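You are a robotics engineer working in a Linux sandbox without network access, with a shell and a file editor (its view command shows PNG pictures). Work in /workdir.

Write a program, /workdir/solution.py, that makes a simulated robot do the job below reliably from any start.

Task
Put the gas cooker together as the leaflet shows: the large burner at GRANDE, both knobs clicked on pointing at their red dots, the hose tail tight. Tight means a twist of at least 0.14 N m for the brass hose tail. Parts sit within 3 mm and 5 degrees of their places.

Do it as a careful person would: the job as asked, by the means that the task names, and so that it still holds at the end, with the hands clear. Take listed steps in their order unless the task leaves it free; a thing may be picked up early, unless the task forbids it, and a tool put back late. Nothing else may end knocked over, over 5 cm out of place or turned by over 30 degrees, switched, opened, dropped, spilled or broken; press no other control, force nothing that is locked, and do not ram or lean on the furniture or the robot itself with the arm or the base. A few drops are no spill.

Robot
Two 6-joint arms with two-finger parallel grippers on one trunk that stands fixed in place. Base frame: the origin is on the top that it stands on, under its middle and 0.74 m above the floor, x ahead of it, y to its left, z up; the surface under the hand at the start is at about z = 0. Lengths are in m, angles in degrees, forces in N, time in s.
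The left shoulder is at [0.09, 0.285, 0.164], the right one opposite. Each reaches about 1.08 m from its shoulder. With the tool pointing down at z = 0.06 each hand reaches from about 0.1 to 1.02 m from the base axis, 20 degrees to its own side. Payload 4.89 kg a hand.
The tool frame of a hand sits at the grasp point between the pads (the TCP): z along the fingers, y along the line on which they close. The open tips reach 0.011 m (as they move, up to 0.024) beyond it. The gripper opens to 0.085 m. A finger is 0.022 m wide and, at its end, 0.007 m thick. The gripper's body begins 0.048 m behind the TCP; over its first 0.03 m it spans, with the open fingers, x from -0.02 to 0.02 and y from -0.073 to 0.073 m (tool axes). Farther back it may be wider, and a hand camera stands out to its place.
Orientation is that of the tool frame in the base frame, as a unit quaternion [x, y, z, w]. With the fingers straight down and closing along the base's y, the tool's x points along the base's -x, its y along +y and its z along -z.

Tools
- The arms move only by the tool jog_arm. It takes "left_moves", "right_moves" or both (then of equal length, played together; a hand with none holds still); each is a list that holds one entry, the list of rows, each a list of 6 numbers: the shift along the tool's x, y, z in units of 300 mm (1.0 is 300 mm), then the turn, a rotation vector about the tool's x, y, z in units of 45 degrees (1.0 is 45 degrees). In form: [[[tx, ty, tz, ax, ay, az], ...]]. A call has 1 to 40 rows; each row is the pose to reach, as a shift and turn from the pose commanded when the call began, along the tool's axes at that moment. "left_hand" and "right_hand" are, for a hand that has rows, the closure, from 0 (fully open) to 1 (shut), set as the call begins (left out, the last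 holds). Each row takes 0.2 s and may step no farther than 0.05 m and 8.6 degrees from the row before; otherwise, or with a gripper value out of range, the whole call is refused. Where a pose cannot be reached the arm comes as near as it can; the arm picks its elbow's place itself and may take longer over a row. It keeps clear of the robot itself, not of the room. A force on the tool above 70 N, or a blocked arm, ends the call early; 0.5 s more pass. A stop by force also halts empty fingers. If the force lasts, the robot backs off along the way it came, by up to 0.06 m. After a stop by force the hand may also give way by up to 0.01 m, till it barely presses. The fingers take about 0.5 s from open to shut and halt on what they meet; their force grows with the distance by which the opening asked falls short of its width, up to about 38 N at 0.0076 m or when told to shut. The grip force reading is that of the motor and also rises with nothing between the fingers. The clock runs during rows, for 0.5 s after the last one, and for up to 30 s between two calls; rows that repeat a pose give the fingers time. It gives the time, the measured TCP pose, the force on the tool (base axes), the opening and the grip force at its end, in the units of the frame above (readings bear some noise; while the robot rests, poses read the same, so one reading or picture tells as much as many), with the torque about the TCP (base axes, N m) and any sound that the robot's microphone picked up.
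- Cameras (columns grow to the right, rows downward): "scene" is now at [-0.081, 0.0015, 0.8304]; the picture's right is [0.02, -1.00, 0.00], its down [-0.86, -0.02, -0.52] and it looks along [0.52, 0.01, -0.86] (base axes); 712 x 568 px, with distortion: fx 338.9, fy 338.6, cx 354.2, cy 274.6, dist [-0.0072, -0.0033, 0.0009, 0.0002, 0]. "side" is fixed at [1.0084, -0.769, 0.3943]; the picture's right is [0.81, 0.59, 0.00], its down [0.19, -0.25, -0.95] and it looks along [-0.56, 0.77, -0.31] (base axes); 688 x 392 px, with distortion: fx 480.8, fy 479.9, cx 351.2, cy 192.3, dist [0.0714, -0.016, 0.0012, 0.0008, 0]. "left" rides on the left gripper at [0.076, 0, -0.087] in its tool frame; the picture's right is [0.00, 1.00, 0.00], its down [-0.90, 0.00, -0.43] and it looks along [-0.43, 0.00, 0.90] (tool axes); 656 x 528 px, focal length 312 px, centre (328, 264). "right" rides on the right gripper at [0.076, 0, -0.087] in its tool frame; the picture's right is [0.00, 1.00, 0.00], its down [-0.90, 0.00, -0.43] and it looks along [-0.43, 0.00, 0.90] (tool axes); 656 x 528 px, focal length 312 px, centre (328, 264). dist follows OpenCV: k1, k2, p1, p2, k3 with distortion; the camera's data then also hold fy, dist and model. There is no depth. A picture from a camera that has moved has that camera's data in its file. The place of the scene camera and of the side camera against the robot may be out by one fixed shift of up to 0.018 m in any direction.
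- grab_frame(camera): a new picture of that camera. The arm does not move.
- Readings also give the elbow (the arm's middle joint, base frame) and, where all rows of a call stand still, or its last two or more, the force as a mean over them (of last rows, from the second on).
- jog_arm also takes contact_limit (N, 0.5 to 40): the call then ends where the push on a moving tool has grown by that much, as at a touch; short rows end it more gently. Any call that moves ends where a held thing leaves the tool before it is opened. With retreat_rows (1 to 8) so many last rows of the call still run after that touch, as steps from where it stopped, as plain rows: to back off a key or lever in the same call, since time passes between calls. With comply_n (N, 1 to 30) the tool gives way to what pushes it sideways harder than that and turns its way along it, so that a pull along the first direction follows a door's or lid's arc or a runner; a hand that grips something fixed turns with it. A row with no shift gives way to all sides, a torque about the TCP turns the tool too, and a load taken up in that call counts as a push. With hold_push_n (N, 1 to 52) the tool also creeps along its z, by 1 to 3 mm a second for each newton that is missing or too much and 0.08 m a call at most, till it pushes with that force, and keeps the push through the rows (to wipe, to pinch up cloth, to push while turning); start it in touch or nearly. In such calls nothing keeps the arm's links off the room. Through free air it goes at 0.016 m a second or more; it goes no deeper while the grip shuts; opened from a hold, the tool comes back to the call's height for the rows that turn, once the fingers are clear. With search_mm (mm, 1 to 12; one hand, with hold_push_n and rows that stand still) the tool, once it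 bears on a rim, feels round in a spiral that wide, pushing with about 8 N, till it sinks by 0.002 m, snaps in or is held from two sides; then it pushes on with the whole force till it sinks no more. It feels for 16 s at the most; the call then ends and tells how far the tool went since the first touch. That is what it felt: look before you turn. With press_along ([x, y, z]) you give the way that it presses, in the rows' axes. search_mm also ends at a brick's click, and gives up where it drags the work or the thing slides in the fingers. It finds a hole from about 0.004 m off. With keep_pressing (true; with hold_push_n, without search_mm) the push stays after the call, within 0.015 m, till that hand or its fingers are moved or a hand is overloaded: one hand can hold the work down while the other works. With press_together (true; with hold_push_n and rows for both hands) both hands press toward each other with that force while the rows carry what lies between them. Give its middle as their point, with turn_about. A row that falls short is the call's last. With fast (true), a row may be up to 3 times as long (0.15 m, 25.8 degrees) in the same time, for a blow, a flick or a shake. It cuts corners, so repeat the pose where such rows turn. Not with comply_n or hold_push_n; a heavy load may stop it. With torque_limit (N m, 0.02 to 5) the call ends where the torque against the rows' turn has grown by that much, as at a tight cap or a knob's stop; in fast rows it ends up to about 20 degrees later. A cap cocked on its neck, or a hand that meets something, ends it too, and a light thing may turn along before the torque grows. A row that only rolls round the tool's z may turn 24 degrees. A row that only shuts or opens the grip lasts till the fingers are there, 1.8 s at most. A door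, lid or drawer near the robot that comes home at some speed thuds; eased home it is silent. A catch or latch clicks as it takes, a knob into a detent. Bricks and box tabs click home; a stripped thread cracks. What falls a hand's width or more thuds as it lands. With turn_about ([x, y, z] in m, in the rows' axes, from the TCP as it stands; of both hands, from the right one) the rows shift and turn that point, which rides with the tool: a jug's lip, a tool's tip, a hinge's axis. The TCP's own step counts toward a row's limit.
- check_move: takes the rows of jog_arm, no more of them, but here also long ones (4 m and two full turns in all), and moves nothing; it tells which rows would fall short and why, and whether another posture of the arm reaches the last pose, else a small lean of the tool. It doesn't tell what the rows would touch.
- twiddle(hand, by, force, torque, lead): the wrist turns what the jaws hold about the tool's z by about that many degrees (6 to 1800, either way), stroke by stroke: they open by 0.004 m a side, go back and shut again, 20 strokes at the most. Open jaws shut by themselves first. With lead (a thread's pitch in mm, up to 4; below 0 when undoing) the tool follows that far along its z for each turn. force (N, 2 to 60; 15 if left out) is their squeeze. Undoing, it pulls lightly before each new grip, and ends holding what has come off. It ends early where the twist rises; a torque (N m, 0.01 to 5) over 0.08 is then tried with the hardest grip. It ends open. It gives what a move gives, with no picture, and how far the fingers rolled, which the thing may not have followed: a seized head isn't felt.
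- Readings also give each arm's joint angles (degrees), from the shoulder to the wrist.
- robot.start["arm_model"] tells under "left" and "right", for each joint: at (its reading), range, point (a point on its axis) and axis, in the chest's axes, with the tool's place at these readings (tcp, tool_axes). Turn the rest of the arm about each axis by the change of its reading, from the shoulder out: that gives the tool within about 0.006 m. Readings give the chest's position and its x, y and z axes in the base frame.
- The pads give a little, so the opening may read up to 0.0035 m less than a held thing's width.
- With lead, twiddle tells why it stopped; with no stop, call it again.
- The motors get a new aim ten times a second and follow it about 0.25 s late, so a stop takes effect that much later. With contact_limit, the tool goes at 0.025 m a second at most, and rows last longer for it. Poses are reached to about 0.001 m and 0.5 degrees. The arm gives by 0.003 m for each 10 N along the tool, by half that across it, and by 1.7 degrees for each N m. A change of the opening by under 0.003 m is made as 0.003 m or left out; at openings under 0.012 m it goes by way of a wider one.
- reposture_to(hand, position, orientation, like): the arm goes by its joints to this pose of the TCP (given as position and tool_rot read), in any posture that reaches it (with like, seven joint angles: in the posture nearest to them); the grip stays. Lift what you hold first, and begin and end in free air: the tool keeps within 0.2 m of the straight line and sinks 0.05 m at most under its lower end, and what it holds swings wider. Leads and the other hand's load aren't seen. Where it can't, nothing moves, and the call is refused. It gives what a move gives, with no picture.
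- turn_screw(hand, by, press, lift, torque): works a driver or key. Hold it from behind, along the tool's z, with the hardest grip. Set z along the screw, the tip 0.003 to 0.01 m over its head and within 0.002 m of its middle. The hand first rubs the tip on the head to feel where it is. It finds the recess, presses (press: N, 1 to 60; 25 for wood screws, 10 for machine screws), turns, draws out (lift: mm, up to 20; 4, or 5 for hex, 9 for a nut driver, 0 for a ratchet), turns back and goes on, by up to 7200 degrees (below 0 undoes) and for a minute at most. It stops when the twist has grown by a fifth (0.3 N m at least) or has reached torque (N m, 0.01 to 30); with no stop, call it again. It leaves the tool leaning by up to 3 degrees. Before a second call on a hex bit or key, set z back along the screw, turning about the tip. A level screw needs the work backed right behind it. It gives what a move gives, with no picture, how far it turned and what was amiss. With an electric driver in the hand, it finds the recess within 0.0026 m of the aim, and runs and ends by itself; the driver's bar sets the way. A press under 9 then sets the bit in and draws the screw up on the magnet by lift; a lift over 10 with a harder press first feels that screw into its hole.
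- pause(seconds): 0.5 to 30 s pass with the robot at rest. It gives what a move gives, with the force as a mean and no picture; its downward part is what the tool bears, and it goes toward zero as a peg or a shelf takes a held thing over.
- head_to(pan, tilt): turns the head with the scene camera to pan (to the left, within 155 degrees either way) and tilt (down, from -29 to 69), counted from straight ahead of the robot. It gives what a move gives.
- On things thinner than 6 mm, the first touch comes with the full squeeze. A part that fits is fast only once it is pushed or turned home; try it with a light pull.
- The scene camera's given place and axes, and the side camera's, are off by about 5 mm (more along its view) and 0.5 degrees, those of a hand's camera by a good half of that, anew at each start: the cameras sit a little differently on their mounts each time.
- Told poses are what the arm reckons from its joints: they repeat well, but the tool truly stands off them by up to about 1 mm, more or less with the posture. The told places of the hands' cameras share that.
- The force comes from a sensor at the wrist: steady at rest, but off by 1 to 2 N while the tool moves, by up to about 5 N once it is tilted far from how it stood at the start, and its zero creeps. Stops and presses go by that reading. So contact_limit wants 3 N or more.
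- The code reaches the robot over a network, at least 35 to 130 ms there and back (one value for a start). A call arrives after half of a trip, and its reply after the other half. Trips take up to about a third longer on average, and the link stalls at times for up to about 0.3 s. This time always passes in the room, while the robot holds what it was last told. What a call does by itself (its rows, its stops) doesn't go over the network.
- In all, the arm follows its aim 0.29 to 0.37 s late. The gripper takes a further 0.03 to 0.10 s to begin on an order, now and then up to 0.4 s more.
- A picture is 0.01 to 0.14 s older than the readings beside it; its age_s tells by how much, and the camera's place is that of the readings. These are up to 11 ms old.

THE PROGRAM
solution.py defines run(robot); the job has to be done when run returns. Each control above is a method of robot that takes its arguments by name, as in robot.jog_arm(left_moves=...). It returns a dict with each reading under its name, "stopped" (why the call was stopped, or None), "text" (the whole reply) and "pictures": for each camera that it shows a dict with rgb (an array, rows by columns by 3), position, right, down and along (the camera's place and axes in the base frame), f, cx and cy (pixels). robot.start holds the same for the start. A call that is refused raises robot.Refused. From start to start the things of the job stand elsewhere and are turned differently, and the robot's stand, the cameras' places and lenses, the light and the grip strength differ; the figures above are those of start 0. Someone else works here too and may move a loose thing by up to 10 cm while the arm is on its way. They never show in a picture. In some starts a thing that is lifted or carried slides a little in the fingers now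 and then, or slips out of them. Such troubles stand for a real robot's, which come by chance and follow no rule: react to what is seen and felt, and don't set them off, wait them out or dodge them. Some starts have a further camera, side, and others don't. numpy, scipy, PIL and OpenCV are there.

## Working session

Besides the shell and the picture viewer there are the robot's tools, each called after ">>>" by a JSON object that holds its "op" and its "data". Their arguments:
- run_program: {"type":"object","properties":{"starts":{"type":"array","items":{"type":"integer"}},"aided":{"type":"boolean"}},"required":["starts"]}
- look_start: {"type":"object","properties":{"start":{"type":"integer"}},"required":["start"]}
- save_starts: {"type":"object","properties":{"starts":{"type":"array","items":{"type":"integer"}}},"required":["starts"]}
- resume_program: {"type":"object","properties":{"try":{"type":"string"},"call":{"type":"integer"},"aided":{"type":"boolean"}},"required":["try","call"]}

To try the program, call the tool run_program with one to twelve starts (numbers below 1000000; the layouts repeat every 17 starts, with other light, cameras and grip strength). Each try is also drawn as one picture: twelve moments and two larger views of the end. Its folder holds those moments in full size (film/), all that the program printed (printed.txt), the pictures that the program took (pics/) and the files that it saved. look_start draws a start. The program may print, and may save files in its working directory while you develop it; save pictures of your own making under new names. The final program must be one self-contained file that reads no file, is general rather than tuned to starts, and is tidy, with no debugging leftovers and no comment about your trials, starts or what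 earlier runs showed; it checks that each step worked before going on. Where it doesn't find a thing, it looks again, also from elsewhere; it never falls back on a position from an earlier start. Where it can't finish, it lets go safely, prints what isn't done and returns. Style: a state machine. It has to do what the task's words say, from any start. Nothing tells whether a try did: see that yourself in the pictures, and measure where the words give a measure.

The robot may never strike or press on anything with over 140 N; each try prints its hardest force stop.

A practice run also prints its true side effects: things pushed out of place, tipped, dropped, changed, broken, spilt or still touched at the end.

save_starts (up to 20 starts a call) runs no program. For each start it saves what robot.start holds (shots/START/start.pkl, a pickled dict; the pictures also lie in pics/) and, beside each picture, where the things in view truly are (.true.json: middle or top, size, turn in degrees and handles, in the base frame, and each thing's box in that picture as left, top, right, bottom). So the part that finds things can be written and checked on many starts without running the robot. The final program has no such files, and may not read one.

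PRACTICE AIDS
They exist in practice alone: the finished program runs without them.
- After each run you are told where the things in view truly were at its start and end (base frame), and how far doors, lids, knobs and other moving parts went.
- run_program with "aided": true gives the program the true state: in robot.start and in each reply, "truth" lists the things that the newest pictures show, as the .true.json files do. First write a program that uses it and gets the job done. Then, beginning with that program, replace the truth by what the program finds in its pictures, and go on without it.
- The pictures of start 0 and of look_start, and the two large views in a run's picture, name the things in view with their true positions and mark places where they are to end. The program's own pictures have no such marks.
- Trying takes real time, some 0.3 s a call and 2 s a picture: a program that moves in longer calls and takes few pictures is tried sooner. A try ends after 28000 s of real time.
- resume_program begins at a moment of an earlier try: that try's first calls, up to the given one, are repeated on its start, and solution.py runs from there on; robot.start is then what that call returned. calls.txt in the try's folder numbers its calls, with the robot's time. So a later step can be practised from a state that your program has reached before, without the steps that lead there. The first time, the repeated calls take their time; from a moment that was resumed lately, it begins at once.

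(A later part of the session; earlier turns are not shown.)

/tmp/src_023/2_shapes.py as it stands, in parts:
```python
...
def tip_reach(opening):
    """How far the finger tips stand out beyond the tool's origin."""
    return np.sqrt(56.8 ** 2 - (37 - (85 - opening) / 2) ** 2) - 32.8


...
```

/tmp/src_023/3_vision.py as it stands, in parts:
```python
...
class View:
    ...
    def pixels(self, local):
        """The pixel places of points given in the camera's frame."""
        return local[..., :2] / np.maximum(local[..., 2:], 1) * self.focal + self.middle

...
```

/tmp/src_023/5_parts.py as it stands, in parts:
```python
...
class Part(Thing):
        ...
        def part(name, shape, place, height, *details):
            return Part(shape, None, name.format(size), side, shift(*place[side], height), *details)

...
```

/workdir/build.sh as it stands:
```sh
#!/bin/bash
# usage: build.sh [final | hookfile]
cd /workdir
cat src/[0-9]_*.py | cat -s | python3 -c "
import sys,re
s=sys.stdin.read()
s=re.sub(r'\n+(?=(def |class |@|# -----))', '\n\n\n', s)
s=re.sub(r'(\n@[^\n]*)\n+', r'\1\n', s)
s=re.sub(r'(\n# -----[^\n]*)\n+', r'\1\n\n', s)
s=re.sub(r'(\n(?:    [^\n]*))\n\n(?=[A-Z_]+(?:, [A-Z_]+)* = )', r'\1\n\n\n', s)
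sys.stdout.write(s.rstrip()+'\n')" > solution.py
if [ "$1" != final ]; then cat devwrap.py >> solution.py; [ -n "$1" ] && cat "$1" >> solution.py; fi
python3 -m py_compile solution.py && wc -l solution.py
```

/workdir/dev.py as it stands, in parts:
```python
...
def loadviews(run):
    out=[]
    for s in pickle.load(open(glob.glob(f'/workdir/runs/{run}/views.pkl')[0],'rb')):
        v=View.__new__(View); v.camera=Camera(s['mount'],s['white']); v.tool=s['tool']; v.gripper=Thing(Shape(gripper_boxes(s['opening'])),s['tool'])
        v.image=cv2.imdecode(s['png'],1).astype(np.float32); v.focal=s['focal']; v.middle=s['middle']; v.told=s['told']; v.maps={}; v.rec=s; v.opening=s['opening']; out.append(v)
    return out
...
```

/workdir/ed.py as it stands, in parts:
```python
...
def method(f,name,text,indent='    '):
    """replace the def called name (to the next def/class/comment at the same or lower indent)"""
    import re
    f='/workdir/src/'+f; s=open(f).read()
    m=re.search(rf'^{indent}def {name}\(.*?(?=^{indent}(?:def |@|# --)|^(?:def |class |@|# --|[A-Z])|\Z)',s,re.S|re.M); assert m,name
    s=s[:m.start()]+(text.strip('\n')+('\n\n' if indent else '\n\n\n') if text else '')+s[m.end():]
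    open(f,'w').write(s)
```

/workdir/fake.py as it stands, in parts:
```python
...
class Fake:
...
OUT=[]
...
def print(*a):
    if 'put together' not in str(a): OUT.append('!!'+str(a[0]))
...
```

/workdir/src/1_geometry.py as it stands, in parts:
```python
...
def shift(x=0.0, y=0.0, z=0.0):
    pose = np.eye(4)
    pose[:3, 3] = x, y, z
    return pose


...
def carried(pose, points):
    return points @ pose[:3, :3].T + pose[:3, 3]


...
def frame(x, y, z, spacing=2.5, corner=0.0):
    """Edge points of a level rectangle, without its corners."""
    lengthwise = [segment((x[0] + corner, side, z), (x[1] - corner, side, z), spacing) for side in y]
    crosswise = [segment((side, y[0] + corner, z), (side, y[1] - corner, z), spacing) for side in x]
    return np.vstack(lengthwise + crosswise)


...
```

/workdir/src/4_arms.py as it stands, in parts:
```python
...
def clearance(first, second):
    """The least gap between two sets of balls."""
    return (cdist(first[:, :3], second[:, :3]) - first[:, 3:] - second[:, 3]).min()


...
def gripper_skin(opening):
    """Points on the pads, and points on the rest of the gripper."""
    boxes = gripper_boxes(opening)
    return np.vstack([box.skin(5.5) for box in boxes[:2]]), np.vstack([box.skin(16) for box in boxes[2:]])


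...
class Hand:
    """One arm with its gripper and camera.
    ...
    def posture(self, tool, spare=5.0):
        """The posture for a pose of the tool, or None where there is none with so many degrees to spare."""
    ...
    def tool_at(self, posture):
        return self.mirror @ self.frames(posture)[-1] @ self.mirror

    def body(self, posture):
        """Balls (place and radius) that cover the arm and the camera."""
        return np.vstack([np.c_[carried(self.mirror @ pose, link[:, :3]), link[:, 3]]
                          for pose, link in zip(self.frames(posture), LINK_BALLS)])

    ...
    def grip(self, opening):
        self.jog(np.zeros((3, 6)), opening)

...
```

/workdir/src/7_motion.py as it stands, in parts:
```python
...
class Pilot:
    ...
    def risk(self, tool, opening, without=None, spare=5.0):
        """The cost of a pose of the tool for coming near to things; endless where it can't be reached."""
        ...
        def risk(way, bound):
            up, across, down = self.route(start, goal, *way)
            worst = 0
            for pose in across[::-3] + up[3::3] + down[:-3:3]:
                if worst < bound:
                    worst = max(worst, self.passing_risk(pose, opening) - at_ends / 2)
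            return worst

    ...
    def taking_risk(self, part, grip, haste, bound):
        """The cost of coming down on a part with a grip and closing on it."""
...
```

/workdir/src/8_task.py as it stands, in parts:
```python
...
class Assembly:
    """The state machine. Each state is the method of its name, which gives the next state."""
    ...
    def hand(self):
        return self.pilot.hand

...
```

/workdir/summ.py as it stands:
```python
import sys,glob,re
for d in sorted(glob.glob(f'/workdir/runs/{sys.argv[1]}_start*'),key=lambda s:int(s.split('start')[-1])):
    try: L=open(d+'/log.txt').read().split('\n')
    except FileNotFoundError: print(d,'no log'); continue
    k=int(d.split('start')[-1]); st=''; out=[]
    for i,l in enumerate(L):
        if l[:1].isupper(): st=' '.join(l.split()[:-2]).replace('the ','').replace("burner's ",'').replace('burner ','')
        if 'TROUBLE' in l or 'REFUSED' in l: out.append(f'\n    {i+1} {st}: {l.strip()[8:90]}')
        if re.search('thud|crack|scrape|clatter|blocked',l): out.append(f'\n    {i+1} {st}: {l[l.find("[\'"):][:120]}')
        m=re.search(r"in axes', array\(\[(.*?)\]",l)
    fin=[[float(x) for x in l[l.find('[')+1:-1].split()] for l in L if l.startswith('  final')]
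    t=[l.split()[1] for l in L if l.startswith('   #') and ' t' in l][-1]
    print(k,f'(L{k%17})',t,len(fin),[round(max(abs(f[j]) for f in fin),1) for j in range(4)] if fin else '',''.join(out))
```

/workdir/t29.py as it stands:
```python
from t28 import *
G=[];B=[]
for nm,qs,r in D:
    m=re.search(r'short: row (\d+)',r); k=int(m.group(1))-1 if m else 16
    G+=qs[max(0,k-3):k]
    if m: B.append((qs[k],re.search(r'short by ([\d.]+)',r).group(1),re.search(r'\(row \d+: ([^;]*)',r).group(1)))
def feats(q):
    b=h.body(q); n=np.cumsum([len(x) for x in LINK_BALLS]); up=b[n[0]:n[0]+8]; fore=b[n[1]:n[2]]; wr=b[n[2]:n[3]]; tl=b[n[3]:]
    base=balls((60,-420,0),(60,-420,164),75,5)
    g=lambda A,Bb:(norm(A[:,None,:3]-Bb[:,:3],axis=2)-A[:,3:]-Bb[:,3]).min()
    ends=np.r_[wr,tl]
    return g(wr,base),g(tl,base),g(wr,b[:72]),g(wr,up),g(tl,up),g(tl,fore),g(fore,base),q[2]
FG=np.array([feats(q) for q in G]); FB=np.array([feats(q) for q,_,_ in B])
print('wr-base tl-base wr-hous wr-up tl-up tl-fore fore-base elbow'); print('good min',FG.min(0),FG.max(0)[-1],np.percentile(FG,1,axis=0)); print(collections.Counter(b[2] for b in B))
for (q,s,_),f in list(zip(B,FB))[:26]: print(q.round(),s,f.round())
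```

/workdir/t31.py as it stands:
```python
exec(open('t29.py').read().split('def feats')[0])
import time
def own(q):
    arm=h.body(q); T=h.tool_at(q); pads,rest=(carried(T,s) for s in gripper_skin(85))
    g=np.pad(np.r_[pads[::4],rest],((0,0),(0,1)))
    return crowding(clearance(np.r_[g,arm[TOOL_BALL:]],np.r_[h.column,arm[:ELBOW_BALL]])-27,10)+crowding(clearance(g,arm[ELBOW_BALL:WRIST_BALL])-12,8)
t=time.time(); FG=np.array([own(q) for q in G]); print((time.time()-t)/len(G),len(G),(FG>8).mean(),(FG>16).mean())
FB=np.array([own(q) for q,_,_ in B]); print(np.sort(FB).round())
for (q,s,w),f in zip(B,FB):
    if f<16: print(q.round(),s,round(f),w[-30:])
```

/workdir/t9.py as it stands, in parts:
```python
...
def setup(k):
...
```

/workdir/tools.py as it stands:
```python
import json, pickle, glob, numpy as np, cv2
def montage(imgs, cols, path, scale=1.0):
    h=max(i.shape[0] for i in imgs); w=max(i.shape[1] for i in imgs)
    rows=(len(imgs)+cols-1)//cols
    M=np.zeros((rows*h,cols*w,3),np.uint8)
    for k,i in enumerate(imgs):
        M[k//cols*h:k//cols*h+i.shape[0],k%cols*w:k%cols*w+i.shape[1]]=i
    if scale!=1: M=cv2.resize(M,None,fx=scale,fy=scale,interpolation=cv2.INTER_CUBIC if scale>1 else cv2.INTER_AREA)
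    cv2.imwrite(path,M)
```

```bash
cd /workdir && cat >> t31.py <<'EOF'
o=Hand(None,'left'); ob=o.body(o.posture(o.rest))
for extra in ([[*o.rest[:3,3],60]],[[*carried(o.rest,np.array([0,0,-40.])),85]]):
    OB=np.r_[ob,extra]
    def oth(q):
        arm=h.body(q); T=h.tool_at(q); pads,rest=(carried(T,s) for s in gripper_skin(85))
        g=np.pad(np.r_[pads[::4],rest],((0,0),(0,1)))
        return clearance(arm,OB),clearance(g,OB)
    print([np.round(oth(q)).tolist() for q,s,w in B if 'other' in w]); X=np.array([oth(q) for q in G]); print(np.percentile(X,[0,.2,1,2],axis=0).T)
EOF
python3 t31.py | tail -6
```

```text
[[-30.0, 163.0], [-7.0, 138.0], [-29.0, 154.0]]
[[ -6.8   16.37  40.69  59.4 ]
 [ 37.78  54.76  94.62 116.45]]
[[-28.0, 177.0], [-26.0, 147.0], [-30.0, 167.0]]
[[-22.16   8.16  40.42  54.04]
 [ 37.78  54.76  95.18 116.75]]
```

```bash
cd /workdir && ./build.sh hook_tumble.py && python3 -m pyflakes solution.py 2>/dev/null | head
```

```text
1995 solution.py
```

>>> {"op": "run_program", "data": {"starts": [1005,2010,4008,3001]}}

```text
start 1005: the program ran to its end; ended at 1719 s after 567 calls; force stops 0; side effects: none; picture: runs/024_start1005/film.png
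truly, at the start (base frame, m): gas cooker body middle [0.468, -0.04, 0.04], turned 92.0 degrees; steel drip dish middle [0.569, -0.417, 0.01], turned 58.0 degrees; large burner head middle [0.525, -0.285, 0.017], turned 90.0 degrees; large brass flame ring middle [0.443, -0.285, 0.012], turned 90.0 degrees; large black burner cap middle [0.363, -0.285, 0.012], turned 90.0 degrees; black pan support middle [0.405, -0.404, 0.031], turned 90.0 degrees; steel drip dish middle [0.557, 0.34, 0.01], turned 90.0 degrees; small burner head middle [0.545, 0.234, 0.016], turned -155.0 degrees; small brass flame ring middle [0.42, 0.246, 0.012], turned -171.0 degrees; small black burner cap middle [0.334, 0.225, 0.013], turned -10.0 degrees; black pan support middle [0.405, 0.344, 0.031], turned 90.0 degrees; black cooker knob middle [0.605, -0.28, 0.015], turned 70.0 degrees; black cooker knob middle [0.605, 0.22, 0.015], turned 110.0 degrees; brass hose tail middle [0.627, 0.278, 0.023], turned 90.0 degrees; gas cooker leaflet middle [0.175, 0.073, 0.133], turned 95.0 degrees; small burner tray middle [0.485, 0.3, 0.007], turned 90.0 degrees
truly, at the end (base frame, m): gas cooker body middle [0.468, -0.04, 0.04], turned 92.0 degrees; steel drip dish middle [0.455, 0.048, 0.072], turned 120.0 degrees; large burner head middle [0.462, -0.128, 0.079], turned 122.0 degrees; large brass flame ring middle [0.463, -0.129, 0.092], turned 122.0 degrees; large black burner cap middle [0.463, -0.129, 0.1], turned 93.0 degrees; black pan support middle [0.456, 0.047, 0.093], turned -178.0 degrees; steel drip dish middle [0.461, -0.129, 0.072], turned 33.0 degrees; small burner head middle [0.456, 0.047, 0.079], turned 177.0 degrees; small brass flame ring middle [0.455, 0.047, 0.092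], turned 170.0 degrees; small black burner cap middle [0.456, 0.047, 0.1], turned 83.0 degrees; black pan support middle [0.462, -0.129, 0.093], turned 2.0 degrees; black cooker knob middle [0.565, 0.009, 0.079], turned 92.0 degrees; black cooker knob middle [0.568, -0.081, 0.079], turned 92.0 degrees; brass hose tail middle [0.346, 0.086, 0.087], turned 17.0 degrees
find, the large burner head: it is not where it was seen
approach, the small flame ring: it has been moved
carry, the small burner cap: hook
find, the small burner cap: there is no free way to a pose
carry, the large burner's knob: hook
carry, the hose tail: hook
The cooker is put together.

start 2010: the program ran to its end; ended at 1251 s after 452 calls; force stops 0; side effects: none; picture: runs/024_start2010/film.png
truly, at the start (base frame, m): gas cooker body middle [0.508, -0.081, 0.04], turned 3.0 degrees; steel drip dish middle [0.562, -0.497, 0.01], turned 91.0 degrees; large burner head middle [0.527, -0.383, 0.017], turned 91.0 degrees; large brass flame ring middle [0.446, -0.385, 0.012], turned 91.0 degrees; large black burner cap middle [0.247, -0.429, 0.007], turned 43.0 degrees; black pan support middle [0.41, -0.505, 0.031], turned 91.0 degrees; steel drip dish middle [0.568, 0.233, 0.01], turned 91.0 degrees; small burner head middle [0.538, 0.118, 0.017], turned 91.0 degrees; small brass flame ring middle [0.456, 0.116, 0.012], turned 91.0 degrees; small black burner cap middle [0.279, 0.139, 0.007], turned 23.0 degrees; black pan support middle [0.416, 0.235, 0.031], turned 91.0 degrees; black cooker knob middle [0.607, -0.376, 0.015], turned 71.0 degrees; black cooker knob middle [0.618, 0.114, 0.015], turned 111.0 degrees; brass hose tail middle [0.639, 0.172, 0.023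], turned 91.0 degrees; large burner tray middle [0.489, -0.459, 0.007], turned 91.0 degrees; small burner tray middle [0.496, 0.192, 0.007], turned 91.0 degrees
truly, at the end (base frame, m): gas cooker body middle [0.508, -0.081, 0.04], turned 3.0 degrees; steel drip dish middle [0.419, -0.077, 0.072], turned 155.0 degrees; large burner head middle [0.42, -0.077, 0.079], turned 126.0 degrees; large brass flame ring middle [0.419, -0.077, 0.092], turned 73.0 degrees; large black burner cap middle [0.419, -0.077, 0.1], turned 106.0 degrees; black pan support middle [0.42, -0.077, 0.093], turned -177.0 degrees; steel drip dish middle [0.595, -0.067, 0.072], turned 64.0 degrees; small burner head middle [0.595, -0.066, 0.079], turned 64.0 degrees; small brass flame ring middle [0.595, -0.066, 0.092], turned 94.0 degrees; small black burner cap middle [0.595, -0.066, 0.1], turned -9.0 degrees; black pan support middle [0.595, -0.067, 0.093], turned 93.0 degrees; black cooker knob middle [0.469, -0.182, 0.079], turned 3.0 degrees; black cooker knob middle [0.559, -0.177, 0.079], turned 4.0 degrees; brass hose tail middle [0.63, 0.044, 0.087], turned 125.0 degrees
carry, the large flame ring: hook
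carry, the small burner's knob: hook
carry, the hose tail: hook
The cooker is put together.

start 4008: the program ran to its end; ended at 1056 s after 390 calls; force stops 0; side effects: none; picture: runs/024_start4008/film.png
truly, at the start (base frame, m): gas cooker body middle [0.446, 0.033, 0.04], turned 92.0 degrees; steel drip dish middle [0.57, -0.347, 0.01], turned 86.0 degrees; large burner head middle [0.545, -0.23, 0.017], turned 86.0 degrees; large brass flame ring middle [0.464, -0.225, 0.012], turned 86.0 degrees; large black burner cap middle [0.384, -0.22, 0.012], turned 86.0 degrees; black pan support middle [0.418, -0.341, 0.031], turned 86.0 degrees; steel drip dish middle [0.557, 0.39, 0.01], turned 90.0 degrees; small burner head middle [0.525, 0.275, 0.017], turned 90.0 degrees; small brass flame ring middle [0.443, 0.275, 0.012], turned 90.0 degrees; small black burner cap middle [0.337, 0.265, 0.013], turned 170.0 degrees; black pan support middle [0.405, 0.394, 0.031], turned 90.0 degrees; black cooker knob middle [0.626, -0.23, 0.015], turned 66.0 degrees; black cooker knob middle [0.605, 0.27, 0.015], turned 110.0 degrees; brass hose tail middle [0.627, 0.328, 0.023], turned 90.0 degrees; small burner tray middle [0.485, 0.35, 0.007], turned 90.0 degrees; large burner tray middle [0.501, -0.303, 0.007], turned 86.0 degrees
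truly, at the end (base frame, m): gas cooker body middle [0.446, 0.033, 0.04], turned 92.0 degrees; steel drip dish middle [0.441, -0.055, 0.072], turned 120.0 degrees; large burner head middle [0.441, -0.055, 0.079], turned 119.0 degrees; large brass flame ring middle [0.44, -0.055, 0.092], turned 119.0 degrees; large black burner cap middle [0.44, -0.055, 0.1], turned 5.0 degrees; black pan support middle [0.441, -0.055, 0.093], turned 93.0 degrees; steel drip dish middle [0.433, 0.121, 0.072], turned 63.0 degrees; small burner head middle [0.433, 0.121, 0.079], turned 62.0 degrees; small brass flame ring middle [0.433, 0.121, 0.092], turned 62.0 degrees; small black burner cap middle [0.434, 0.121, 0.1], turned 141.0 degrees; black pan support middle [0.433, 0.12, 0.093], turned 93.0 degrees; black cooker knob middle [0.546, -0.008, 0.079], turned 92.0 degrees; black cooker knob middle [0.543, 0.082, 0.079], turned 92.0 degrees; brass hose tail middle [0.324, 0.158, 0.087], turned -84.0 degrees
take, the small burner head: the fingers met something
carry, the large burner cap: hook
carry, the large burner's knob: hook
carry, the small burner's knob: hook
take, the small burner's knob: the fingers met something
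The cooker is put together.

start 3001: the program ran to its end; ended at 963 s after 367 calls; force stops 0; side effects: none; picture: runs/024_start3001/film.png
truly, at the start (base frame, m): gas cooker body middle [0.471, -0.023, 0.04], turned 93.0 degrees; steel drip dish middle [0.554, -0.402, 0.01], turned 88.0 degrees; large burner head middle [0.526, -0.286, 0.017], turned 88.0 degrees; large brass flame ring middle [0.444, -0.284, 0.012], turned 88.0 degrees; large black burner cap middle [0.364, -0.281, 0.012], turned 88.0 degrees; black pan support middle [0.402, -0.402, 0.031], turned 88.0 degrees; steel drip dish middle [0.557, 0.34, 0.01], turned 90.0 degrees; small burner head middle [0.525, 0.225, 0.017], turned 90.0 degrees; small brass flame ring middle [0.443, 0.225, 0.012], turned 90.0 degrees; small black burner cap middle [0.274, 0.259, 0.007], turned 158.0 degrees; black pan support middle [0.405, 0.344, 0.031], turned 90.0 degrees; black cooker knob middle [0.606, -0.284, 0.015], turned 68.0 degrees; black cooker knob middle [0.605, 0.22, 0.015], turned 110.0 degrees; brass hose tail middle [0.627, 0.278, 0.023], turned 90.0 degrees; small burner tray middle [0.485, 0.3, 0.007], turned 90.0 degrees; large burner tray middle [0.484, -0.36, 0.007], turned 88.0 degrees
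truly, at the end (base frame, m): gas cooker body middle [0.471, -0.023, 0.04], turned 93.0 degrees; steel drip dish middle [0.467, -0.111, 0.072], turned 78.0 degrees; large burner head middle [0.467, -0.112, 0.079], turned 117.0 degrees; large brass flame ring middle [0.467, -0.112, 0.092], turned 121.0 degrees; large black burner cap middle [0.467, -0.111, 0.1], turned 121.0 degrees; black pan support middle [0.467, -0.112, 0.093], turned 3.0 degrees; steel drip dish middle [0.458, 0.064, 0.072], turned 62.0 degrees; small burner head middle [0.458, 0.064, 0.079], turned 63.0 degrees; small brass flame ring middle [0.458, 0.064, 0.092], turned 63.0 degrees; small black burner cap middle [0.458, 0.064, 0.1], turned 133.0 degrees; black pan support middle [0.458, 0.065, 0.093], turned 93.0 degrees; black cooker knob middle [0.572, -0.063, 0.079], turned 93.0 degrees; black cooker knob middle [0.568, 0.027, 0.079], turned 93.0 degrees; brass hose tail middle [0.348, 0.101, 0.087], turned 69.0 degrees
carry, the large burner's drip dish: hook
carry, the large burner head: hook
carry, the large burner's pan support: hook
The cooker is put together.
```

```bash
cd /workdir; python3 summ.py 024; grep -n -B12 -A22 "TROUBLE the fingers met" runs/024_start4008/log.txt | cut -c1-200 | head -80
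```

```text
1005 (L2) t1719 13 [1.3, 0.8, 1.1, 0.7] 
    212 FIND large head: it is not where it was seen
    321 APPROACH small flame ring: it has been moved
    409 FIND small cap: there is no free way to a pose
    926 DROP tilt 105.00000000000001 [614.2 487.2: ['heard: thud']
2010 (L4) t1251 13 [1.0, 1.3, 1.4, 0.7] 
    313 DROP tilt 105.00000000000001 [ 239.6 -560.8: ['heard: thud']
    760 DROP tilt 105.00000000000001 [617.2 399.8: ['heard: thud']
3001 (L9) t963 13 [1.2, 0.7, 2.4, 0.3] 
    262 DROP tilt 105.00000000000001 [ 526.3 -549.9: ['heard: thud']
4008 (L13) t1056 13 [1.0, 0.5, 2.5, 0.7] 
    180 TAKE small head: the fingers met something
    561 DROP tilt 95.0 [ 552.: ['heard: thud']
    680 TAKE small knob: the fingers met something
168-     fit  0.65 v1 (627.1,328.2,4.1) y0.1 t0.1 moved [-0.2  1.   0.9  1.6 -1.4  0.1]
169-APPROACH the small burner head cpu 28
170-     grip  risk 0.0 slant 2 own 0.0 lean 0 yaw 0 open 56 cpu 0.2
171-   #84 t167 jog l n3 {'left_hand': 0.34} [525.2 275.9  83.2] F [0.8, 0.1, -0.7] Tz 0.01 w 56.3 pan 0.6 j7 1.0 
172-   #85 look 25
173-      sight 1.0 (525.5,275.0,4.6) y0.0 t0.9
174-      measure 1.0 (525.4,275.2,4.7) y-0.1 t0.9
175-     grip  risk 0.3 slant 1 own 0.0 lean 0 yaw -0 open 56 cpu 0.0
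176-TAKE the small burner head cpu 30
177-   #86 t170 jog l n2 {'left_hand': 0.34} [525.9 274.7  78.1] F [0.4, 0.2, 0.0] Tz 0.0 w 56.3 pan 1.5 j7 1.3 
178-   #87 t172 jog l n9 {'contact_limit': 5} [524.7 274.8  39.6] F [0.6, 0.9, 0.4] Tz 0.01 w 56.3 pan 1.7 j7 1.5 ["stopped in row 9 (left hand): the force on the tool changed by as much as was asked;
179-   #88 t174 jog l n1 {'contact_limit': 5} [524.4 274.8  39.8] F [0.3, 0.0, -0.2] Tz 0.01 w 56.3 pan 1.8 j7 1.9 ["stopped in row 1 (left hand): the force on the tool changed by as much as was asked
180:  TROUBLE the fingers met something
181-RECOVER the small burner head cpu 30
182-   #89 t176 jog l n7  [524.  274.   84.8] F [0.3, -0.1, -0.7] Tz -0.01 w 56.3 pan 1.9 j7 2.0 
183-NEXT the small burner head cpu 30
184-FIND the small burner head cpu 30
185-   #90 t177 jog l n3 {'left_hand': 0.0} [583.8 274.5  96.9] F [0.5, 0.2, -0.3] Tz 0.01 w 85.3 pan 1.1 j7 1.1 
186-   #91 look 26
187-      sight 1.0 (525.6,275.0,5.1) y-0.1 t1.1
188-     fit  0.76 v1 (442.6,274.2,3.0) y-0.0 t1.5 moved [-0.8  0.   0.8  0.1  1.1 -0. ]
189-     fit  0.69 v1 (605.9,270.0,2.4) y111.0 t0.7 moved [-0.2 -0.2 -0.3 -0.4  1.  -0.5]
190-     fit  0.66 v1 (627.2,328.2,3.9) y-0.0 t0.1 moved [-0.1  1.   0.7  1.5 -1.4 -0. ]
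191-APPROACH the small burner head cpu 30
192-     grip  risk 0.0 slant 1 own 0.0 lean 0 yaw -45 open 56 cpu 0.2
193-   #92 t180 jog l n7 {'left_hand': 0.34} [524.4 273.7  83.2] F [0.8, -0.1, -0.5] Tz 0.02 w 56.3 pan 2.0 j7 -43.3 
194-   #93 look 27
195-      sight 1.0 (525.6,274.9,4.8) y-0.1 t0.6
196-      measure 1.0 (525.6,274.8,4.7) y-0.1 t0.7
197-     grip  risk 0.0 slant 1 own 0.0 lean 0 yaw -45 open 56 cpu 0.1
198-TAKE the small burner head cpu 32
199-   #94 t183 jog l n2 {'left_hand': 0.34} [525.7 275.3  77.8] F [0.2, -0.1, -0.1] Tz 0.02 w 56.3 pan 1.3 j7 -43.9 
200-   #95 t186 jog l n9 {'contact_limit': 5} [525.1 274.7  37.5] F [0.6, 0.0, -0.2] Tz 0.01 w 56.3 pan 1.5 j7 -43.3 
201-   #96 t188 jog l n3 {'left_hand': 1.0} [525.1 274.7  37.7] F [0.6, 0.2, -0.1] Tz -0.01 w 40.0 pan 1.5 j7 -43.4 
202-   #97 t189 jog l n4 {'contact_limit': 15} [524.9 274.5  57.4] F [0.1, 0.2, -1.5] Tz -0.01 w 40.0 pan 1.5 j7 -43.3 
--
668-      sight 1.0 (499.9,156.1,65.9) y122.3 t1.0
669-APPROACH the small burner's knob cpu 287
670-     grip  risk 21.4 slant 1 own 2.0 lean 0 yaw 32 open 21 cpu 0.1
671-   #331 t792 jog l n14 {'left_hand': 0.75} [500.7 156.2 147.3] F [1.2, 0.8, -0.6] Tz -0.01 w 21.5 pan 15.5 j7 47.8 
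672-   #332 look 87
673-      sight 1.0 (499.9,156.2,65.8) y122.0 t1.0
674-      measure 1.0 (499.9,156.2,65.8) y122.1 t1.0
675-     grip  risk 21.2 slant 1 own 2.0 lean 0 yaw 32 open 21 cpu 0.1
676-TAKE the small burner's knob cpu 301
677-   #333 t807 jog l n2 {'left_hand': 0.75} [500.6 156.2 142.3] F [1.1, 0.7, -0.1] Tz 0.01 w 21.5 pan 15.5 j7 47.8 
678-   #334 t810 jog l n9 {'contact_limit': 5} [500.7 156.6 104.9] F [1.3, 0.4, 0.2] Tz 0.0 w 21.5 pan 15.4 j7 47.7 ["stopped in row 9 (left hand): the force on the tool changed by as much as was aske
679-   #335 t811 jog l n1 {'contact_limit': 5} [500.6 156.5 104.8] F [0.8, 0.8, 0.3] Tz 0.02 w 21.5 pan 15.4 j7 47.4 ["stopped in row 1 (left hand): the force on the tool changed by as much as was ask
680:  TROUBLE the fingers met something
681-RECOVER the small burner's knob cpu 301
682-   #336 t813 jog l n7  [500.4 156.8 149.7] F [1.1, 0.9, -1.0] Tz 0.0 w 21.5 pan 15.4 j7 47.4 
683-NEXT the small burner's knob cpu 301
684-FIND the small burner's knob cpu 301
685-   #337 t815 jog l n3 {'left_hand': 0.0} [549.5 185.3 153.8] F [0.8, 1.0, -0.5] Tz 0.01 w 85.3 pan 8.3 j7 37.7 
686-   #338 look 88
687-      sight 1.0 (499.9,156.1,65.8) y122.3 t1.1
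688-APPROACH the small burner's knob cpu 309
689-     grip  risk 21.2 slant 1 own 2.0 lean 0 yaw -148 open 21 cpu 0.1
690-   #339 t829 jog l n20 {'left_hand': 0.75} [507.9 159.3 147.6] F [1.5, 0.3, -0.5] Tz -0.01 w 20.3 pan 14.3 j7 -109.3 
691-   #340 t831 jog l n4 {'left_hand': 0.75} [500.5 156.6 147.6] F [1.7, 0.5, -0.6] Tz -0.02 w 20.3 pan 15.4 j7 -132.5 
692-   #341 look 89
693-      sight 1.0 (500.0,156.0,65.7) y122.3 t1.0
694-      measure 1.0 (500.0,156.0,65.7) y122.3 t1.0
695-     grip  risk 21.8 slant 1 own 2.0 lean 0 yaw -148 open 21 cpu 0.1
696-TAKE the small burner's knob cpu 324
697-   #342 t846 jog l n2 {'left_hand': 0.75} [500.3 157.1 141.3] F [1.3, 0.5, -0.4] Tz 0.01 w 20.3 pan 15.2 j7 -132.2 
698-   #343 t849 jog l n9 {'contact_limit': 5} [501.5 155.7 104.3] F [1.6, 0.1, 4.3] Tz 0.01 w 20.3 pan 15.4 j7 -132.5 
699-   #344 t850 jog l n3 {'left_hand': 1.0} [501.  156.2 103.1] F [-0.1, 0.4, 3.1] Tz 0.03 w 11.9 pan 15.4 j7 -132.5 
700-   #345 t852 jog l n4 {'contact_limit': 15} [500.7 156.  122.1] F [1.0, 0.4, -0.9] Tz -0.01 w 11.9 pan 15.4 j7 -132.5 
701-CARRY the small burner's knob cpu 324
702-   #346 t854 jog l n5  [521.7  80.7 142.9] F [1.2, 0.8, -0.8] Tz -0.01 w 11.9 pan 22.9 j7 -154.5 
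```

```bash
cd /workdir && cat dev.py | head -60; sed -n 54,104p src/3_vision.py
```

```text
import glob, pickle, json, time
exec(''.join(open(f).read() for f in sorted(glob.glob('/workdir/src/[0-9]_*.py'))))
from tools import montage
np.set_printoptions(precision=2,suppress=True,linewidth=200)
def toolpose(r,h):
    T=shift(*np.multiply(r[h+'_position'],1000)); T[:3,:3]=Rotation.from_quat(r[h+'_tool_rot']).as_matrix(); return T
def mkview(s,cams):
    h=s['hand']; return View(s['pic'],cams[h],toolpose(s['read'],h),s['read'][h+'_width']*1000)
def show(T): return f"({T[0,3]:.1f},{T[1,3]:.1f},{T[2,3]:.1f}) yaw {yaw_of(T):.1f} tilt {tilt_of(T):.1f}"
def overlay(v,things,P=None,half=None,size=380,others=(),gamma=0.7,draw=True):
    if P is None: P=carried(things[0].pose,things[0].shape.edges[:,:3].mean(0))
    u=v.pixels(carried(inv(v.pose),np.array(P,float)))
    if half is None: half=np.abs(v.pixels(carried(inv(v.pose)@things[0].pose,things[0].shape.edges[:,:3]))-u).max()*1.15
    sc=size/2/half; M=np.array([[sc,0,(half-u[0])*sc],[0,sc,(half-u[1])*sc]],float)
    im=cv2.warpAffine(np.uint8(255*(v.image[:,:,::-1]/255)**gamma),M,(size,size),flags=cv2.INTER_CUBIC)
    for t in things if draw else ():
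        E=carried(t.pose,t.shape.edges[:,:3]); E=E[v.sees(E,t,others)]
        for q in v.pixels(carried(inv(v.pose),E)): cv2.circle(im,tuple(np.round((M@np.r_[q,1])*16).astype(int).tolist()),14,(0,0,255),-1,cv2.LINE_AA,4)
    return im
def truth(k):
    out={}
    for f in glob.glob(f'/workdir/shots/{k%17}/pics/*.true.json'):
        for t in json.load(open(f))['things']: out[(t['name'],tuple(t['centre']))]=t
    return list(out.values())
def loadviews(run):
    out=[]
    for s in pickle.load(open(glob.glob(f'/workdir/runs/{run}/views.pkl')[0],'rb')):
        v=View.__new__(View); v.camera=Camera(s['mount'],s['white']); v.tool=s['tool']; v.gripper=Thing(Shape(gripper_boxes(s['opening'])),s['tool'])
        v.image=cv2.imdecode(s['png'],1).astype(np.float32); v.focal=s['focal']; v.middle=s['middle']; v.told=s['told']; v.maps={}; v.rec=s; v.opening=s['opening']; out.append(v)
    return out
SHAPES={p.name:p.shape for p in Scene().parts}
def thingsof(v):
    un=[ROOM.shape,COOKER,LEAFLET,TRAY,TRAY]; out={}
    for i,(n,T) in enumerate(v.rec['things']):
        if n: out[n]=Thing(SHAPES[n],T)
        else: out[['trunk','cooker','leaflet','trayR','trayL'][i]]=Thing(un[i],T)
    return out
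def full(v,things=(),gamma=0.7):
    im=np.uint8(255*(v.image[:,:,::-1]/255)**gamma).copy()
    for t in things:
        E=carried(t.pose,t.shape.edges[:,:3]); E=E[v.sees(E,t,things)]
        for q in v.pixels(carried(inv(v.pose),E)): cv2.circle(im,tuple(np.round(q*16).astype(int).tolist()),12,(0,0,255),-1,cv2.LINE_AA,4)
    return im
class Camera:
    """What is learnt about a hand's camera: how it sits off its told place, and how it shows white."""
    mount: np.ndarray = field(default_factory=lambda: np.eye(4))
    white: np.ndarray = None


class View:
    """One picture of a hand's camera, with the tool's pose and the gripper's opening at that time."""

    def __init__(self, picture, camera, tool, opening):
        self.camera, self.tool = camera, tool
        self.gripper = Thing(Shape(gripper_boxes(opening)), tool)
        self.image = np.asarray(picture["rgb"], np.float32)
        self.focal, self.middle = float(picture["f"]), np.array([picture["cx"], picture["cy"]], np.float32)
        self.told = shift(*np.multiply(picture["position"], 1000))
        axes = np.transpose([picture["right"], picture["down"], picture["along"]])
        self.told[:3, :3] = Rotation.from_matrix(axes).as_matrix()
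        self.maps = {}

    @property
    def pose(self):
        return self.told @ self.camera.mount

    def pixels(self, local):
        """The pixel places of points given in the camera's frame."""
        return local[..., :2] / np.maximum(local[..., 2:], 1) * self.focal + self.middle

    def across(self, local, directions):
        """The unit normals in the picture of edges given in the camera's frame."""
        along = directions[..., :2] * local[..., 2:] - local[..., :2] * directions[..., 2:]
        return along[..., ::-1] * np.float32([-1, 1]) / (np.hypot(along[..., :1], along[..., 1:]) + 1e-6)

    def within(self, pixels):
        height, width = self.image.shape[:2]
        u, v = pixels[..., 0], pixels[..., 1]
        return (u > 4) & (u < width - 5) & (v > 4) & (v < height - 5)

    def sees(self, points, thing, others=()):
        """Which of a thing's points are in the picture, hidden neither by itself, the gripper nor others."""
        lines = sight_lines(points, self.pose[:3, 3])
        seen = self.within(self.pixels(carried(inv(self.pose), points))) & (self.gripper.distance(lines).min(1) > 1)
        for other in {thing, *others}:
            if apart(other.pose, thing.pose) < other.shape.size + thing.shape.size + 60:
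                seen &= other.distance(lines).min(1) > -0.3
        return seen

    def edges_seen(self, thing, others):
        """Those of a thing's edges, in its own frame, that the picture should show."""
        edges = thing.shape.edges[showing(thing, self.pose[:3, 3])]
        return edges[self.sees(carried(thing.pose, edges[:, :3]), thing, others)]
```

```bash
cd /workdir && cat > t32.py <<'EOF'
from dev import *
V=loadviews('024_start4008')
out=[]
for i in (25,89,26):
    v=V[i]; im=np.uint8(255*(v.image[:,:,::-1]/255)**0.55).copy()
    tip,half=tip_reach(v.opening),v.opening/2
    def px(P): return v.pixels(carried(inv(v.pose)@v.tool,np.array(P,float)))
    for s in (-1,1):
        for x,col in ((11,(0,0,255)),):
            pts=[(x,s*half,tip),(x,s*(half+7.5),tip),(x,s*(half+7.5),tip-30),(x,s*(half+18),tip-30),(x,s*(half+18),tip-58),(x,s*(43+.36*v.opening),tip-58)]
            cv2.polylines(im,[np.int32(px(pts).round())],False,col,1)
        pts=[(11,s*(half+7.5),tip-30),(11,s*(half+32),tip-45),(11,s*(half+32),tip-58)]
        cv2.polylines(im,[np.int32(px(pts).round())],False,(0,255,0),1)
    out.append(im[200:])
cv2.imwrite('view/a.png',np.vstack(out))
EOF
python3 t32.py
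```

```text
(no output)
```

View /workdir/view/a.png

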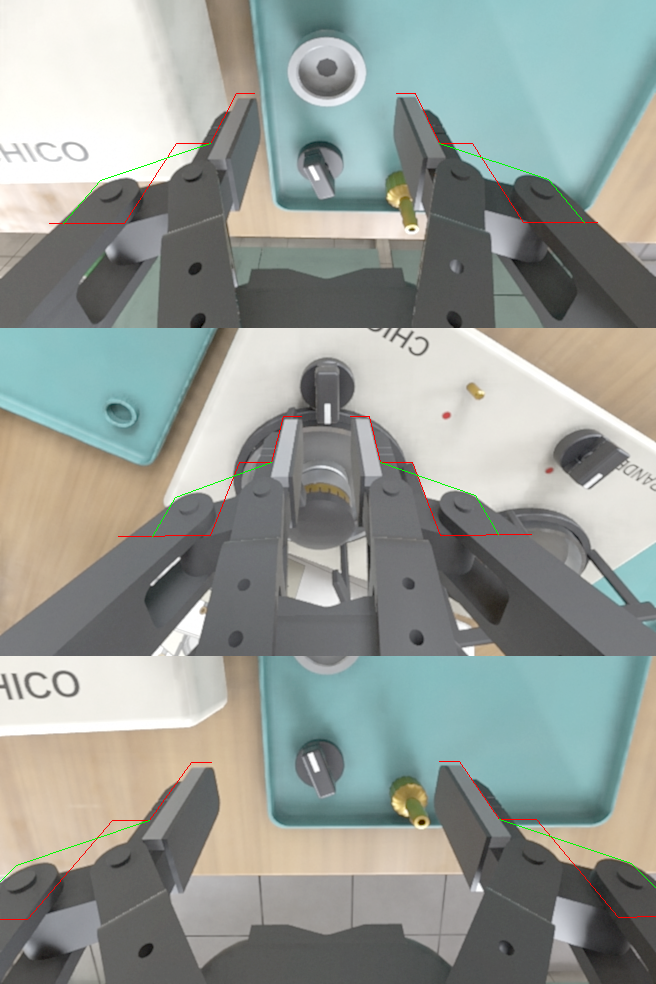

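```bash
cd /workdir && cat fake.py; cat fakeall.sh
```

```text
"""kinematic dry run with perfect perception"""
exec(open('t11.py').read().split("if __name__")[0])
class Fake:
    class Refused(Exception): pass
    def __init__(s): s.start=dict(r.start); s.rd=dict(r.start); s.a=None; s.rows=0
    def jog_arm(s,**k):
        h='left' if 'left_moves' in k else 'right'; rows=np.array(k[h+'_moves'][0])*[300,300,300,45,45,45]; T=toolpose(s.rd,h)
        prev=T
        for row in rows:
            P=T@step(row); d=step_between(prev,P); prev=P
            assert norm(d[:3])<50 and norm(d[3:])<8.6,d
        s.rows+=len(rows)
        s.rd=dict(s.rd); s.rd[h+'_position']=P[:3,3]/1000; s.rd[h+'_tool_rot']=Rotation.from_matrix(P[:3,:3]).as_quat()
        if h+'_hand' in k:
            w=(1-k[h+'_hand'])*85
            if w<1: w=s.a.grip.width if s.a.grip else 3
            s.rd[h+'_width']=w/1000
        s.rd[h+'_force']=[0,0,0]; s.rd['stopped']=None; s.rd['text']='heard snap'; return s.rd
    def twiddle(s,**k): s.rd=dict(s.rd,text='rose to the torque asked for'); return s.rd
class V:
    def __init__(s,t): s.tool=t
Hand.look=lambda s:V(s.tool)
for n in('find_cooker','find_leaflet','follow_cooker','sight','measure','review','find_tray'): setattr(Scene,n,lambda s,*a,**k:1)
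def _sits(s,p,*a):
    p.pose=s.seat_of(p)@turn(z=0); return True
Scene.sits=_sits; Scene.sort_pairs=lambda s:0
Assembly.see_hold=lambda s,v:setattr(s.part,'pose',s.hand.tool@s.pilot.hold)
refine=lambda *a,**k:0; match=lambda *a,**k:1
OUT=[]
_tr=Pilot.travel; _ch=cheapest; LAST=[None]
def cheapest(o,f,limit=np.inf):
    LAST[0]=_ch(o,f,limit); return LAST[0]
def tr(s,goal,opening=None):
    import inspect
    try: _tr(s,goal,opening)
    finally:
        c,w=LAST[0]
        if c>5 or (w and norm(w[1])): OUT.append(f"{ST[0]}:{s.hand.name[0]}{c:.0f}h{w and w[0]}"+(f"b{np.abs(w[1]).argmax()}:{w[1].sum():.0f}" if w and norm(w[1]) else ''))
Pilot.travel=tr
ST=['']
def _wrap(name):
    f=getattr(Assembly,name)
    def g(self):
        ST[0]=name[:4]+(self.part.name.split()[-1][:3] if self.part else '')
        if name=='slide': OUT.append(f'SLIDE{self.slide_by:.0f}')
        if name=='take' and self.part.stage is not None: OUT.append('STAGE'+self.part.name.split()[-1])
        if name=='take' and self.grip.cost>5: OUT.append(f'G{self.grip.cost:.0f}'+self.part.name.split()[-1])
        return f(self)
    setattr(Assembly,name,g)
for _s in State:
    if _s is not State.END: _wrap(_s.name.lower())
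import builtins
def print(*a):
    if 'put together' not in str(a): OUT.append('!!'+str(a[0]))
import dev; dev.cheapest=cheapest; dev.refine=refine; dev.match=match; dev.print=print
for k in map(int,sys.argv[1:]):
    t0=time.time(); OUT.clear(); f=Fake(); b=setup(k); a=Assembly(f); f.a=a; a.scene=a.pilot.scene=b.scene; a.run()
    builtins.print(k,' '.join(OUT),'| rows',f.rows,'cpu',round(time.time()-t0),flush=True)
(python3 fake.py 0 1 2 3 4 5 6 7 8 > /tmp/a.txt 2>&1 & python3 fake.py 9 10 11 12 13 14 15 16 > /tmp/b.txt 2>&1; wait); cut -c1-600 /tmp/a.txt /tmp/b.txt
```

```bash
cd /workdir && python3 - <<'EOF'
s=open('fake.py').read()
s=s.replace("        if name=='take' and self.grip.cost>5: OUT.append(f'G{self.grip.cost:.0f}'+self.part.name.split()[-1])\n",
"""        if name=='take':
            c=self.pilot.taking_risk(self.part,self.grip,0,99)
            if c+self.grip.cost>4: OUT.append(f'G{self.grip.cost:.0f}+{c:.0f}'+self.part.name.split()[-1])
        if name=='release':
            c=self.pilot.risk(self.hand.tool,self.grip.width+10,self.part); c2=self.pilot.risk(shift(z=45)@self.hand.tool,85,self.part)
            if c+c2>2: OUT.append(f'R{c:.0f}+{c2:.0f}'+self.part.name.split()[-1])
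""").replace("t0=time.time(); OUT.clear(); f=Fake(); b=setup(k); a=Assembly(f); f.a=a; a.scene=a.pilot.scene=b.scene; a.run()",
"t0=time.time(); OUT.clear(); f=Fake(); b=setup(k); a=Assembly(f); f.a=a; a.scene=a.pilot.scene=b.scene\n    for h in a.pilot.hands.values(): f.rd[h.name+'_position']=h.rest[:3,3]/1000; f.rd[h.name+'_tool_rot']=[0,1,0,0]\n    a.link.reading=f.rd; a.run()")
open('fake.py','w').write(s)
EOF
time bash fakeall.sh > /tmp/before.txt; python3 - <<'EOF'
from ed import *
method('2_shapes.py','gripper_boxes','''
def gripper_boxes(opening):
    """Pads first, then the fingers' links and the palm, in the tool's frame."""
    tip, half = tip_reach(opening), opening / 2
    fingers = [Box((-x, x), ((half + inner) * side, (half + outer) * side), (tip - back, tip - front))
               for x, inner, outer, back, front in ((11, 0, 7.5, 38, 0), (17, 2, 15, 60, 34), (14, 15, 32, 60, 45))
               for side in (-1, 1)]
    return fingers + [Box((-20, 20), (-43 - 0.36 * opening, 43 + 0.36 * opening), (-100, tip - 58))]
''',indent='')
EOF
bash fakeall.sh > /tmp/after.txt; cat /tmp/before.txt; echo; cat /tmp/after.txt
```

```text
0 STAGEcap SLIDE30 sliddis:l3h0b1:-25 sliddis:l2h0b1:-12 SLIDE-30 slid:l3h0b1:-25 slid:l3h0b1:-25 | rows 1384 cpu 21
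1 G4+1cap G5+0support | rows 1230 cpu 13
2 SLIDE-70 sliddis:l3h0b1:-25 SLIDE70 slid:l3h0b1:-25 slid:l2h0b0:-12 | rows 1338 cpu 19
3 SLIDE30 sliddis:l3h210b1:-12 sliddis:l2h0b1:-12 SLIDE-30 slid:l2h0b1:-12 slid:l3h0b1:-25 | rows 1495 cpu 22
4 STAGEcap SLIDE100 sliddis:l3h260b1:-12 G4+1cap SLIDE-100 slid:l2h0b1:-12 | rows 1507 cpu 19
5 SLIDE20 sliddis:l2h0b1:-12 sliddis:l2h0b1:-12 | rows 1274 cpu 14
6 G7+4cap SLIDE-10 slidkno:l2h0b1:-12 slidkno:l3h0b1:-25 | rows 1362 cpu 21
7 SLIDE40 sliddis:l3h320b1:-12 sliddis:l2h0b1:-12 SLIDE-40 slid:l3h0b1:-25 slid:l3h0b1:-25 | rows 1358 cpu 20
8 SLIDE30 sliddis:l3h210b1:-12 sliddis:l2h0b1:-12 G0+22cap SLIDE-30 slid:l3h0b1:-25 slid:l3h0b1:-25 | rows 1335 cpu 25
9  | rows 1224 cpu 12
10 STAGEcap SLIDE70 sliddis:l3h0b1:-25 SLIDE-70 slid:l2h0b0:-12 slid:l3h0b1:-25 | rows 1433 cpu 22
11  | rows 1209 cpu 12
12 STAGEcap SLIDE50 sliddis:l3h0b1:-25 sliddis:l2h0b0:-12 G3+1cap SLIDE-50 slid:l3h0b0:-25 slid:l3h0b1:-25 | rows 1397 cpu 23
13 SLIDE20 sliddis:l2h0b1:-12 sliddis:l2h0b1:-12 | rows 1275 cpu 14
14 SLIDE70 sliddis:l3h320b1:-12 sliddis:l2h0b0:-12 SLIDE-40 slidtai:l3h260b1:-12 slidtai:l3h0b1:-25 SLIDE-30 slid:l3h0b1:-25 slid:l3h0b1:-25 | rows 1573 cpu 29
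15 G7+0dish G2+3support | rows 1235 cpu 16
16 G4+1cap | rows 1268 cpu 13

0 STAGEcap SLIDE30 sliddis:l3h0b1:-25 sliddis:l2h0b1:-12 SLIDE-30 slid:l3h0b1:-25 slid:l3h0b1:-25 | rows 1383 cpu 20
1 G4+1cap G5+0support | rows 1237 cpu 13
2 SLIDE-70 sliddis:l3h0b1:-25 SLIDE70 slid:l3h0b1:-25 slid:l2h0b0:-12 | rows 1348 cpu 19
3 SLIDE30 sliddis:l3h210b1:-12 sliddis:l2h0b1:-12 SLIDE-30 slid:l2h0b1:-12 slid:l3h0b1:-25 | rows 1495 cpu 22
4 STAGEcap SLIDE100 sliddis:l3h260b1:-12 G4+1cap SLIDE-100 slid:l2h0b1:-12 | rows 1507 cpu 19
5 SLIDE20 sliddis:l2h0b1:-12 sliddis:l2h0b1:-12 | rows 1274 cpu 14
6 G7+4cap SLIDE-10 slidkno:l2h0b1:-12 slidkno:l3h0b1:-25 | rows 1362 cpu 21
7 SLIDE40 sliddis:l3h320b1:-12 sliddis:l2h0b1:-12 SLIDE-40 slid:l3h0b1:-25 slid:l3h0b1:-25 | rows 1363 cpu 20
8 SLIDE30 sliddis:l3h210b1:-12 sliddis:l2h0b1:-12 G0+22cap SLIDE-30 slid:l3h0b1:-25 slid:l3h0b1:-25 | rows 1332 cpu 24
9  | rows 1223 cpu 12
10 STAGEcap SLIDE70 sliddis:l3h0b1:-25 SLIDE-70 slid:l2h0b0:-12 slid:l3h0b1:-25 | rows 1433 cpu 22
11  | rows 1213 cpu 12
12 STAGEcap SLIDE50 sliddis:l3h0b1:-25 sliddis:l2h0b0:-12 G3+1cap SLIDE-50 slid:l3h0b0:-25 slid:l3h0b1:-25 | rows 1404 cpu 24
13 SLIDE20 sliddis:l2h0b1:-12 sliddis:l2h0b1:-12 | rows 1276 cpu 14
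14 SLIDE70 sliddis:l3h320b1:-12 sliddis:l2h0b0:-12 SLIDE-40 slidtai:l3h260b1:-12 slidtai:l3h0b1:-25 SLIDE-30 slid:l3h0b1:-25 slid:l3h0b1:-25 | rows 1578 cpu 29
15 G7+0dish G2+3support | rows 1236 cpu 16
16 G4+1cap | rows 1266 cpu 12
real	2m54.945s
user	5m14.043s
sys	0m0.227s
```

```bash
cd /workdir && ./build.sh; ls runs/024_start4008 | head -20
```

```text
1970 solution.py
calls.txt
film
film.png
log.txt
pics
printed.txt
solution.py
views.pkl
```

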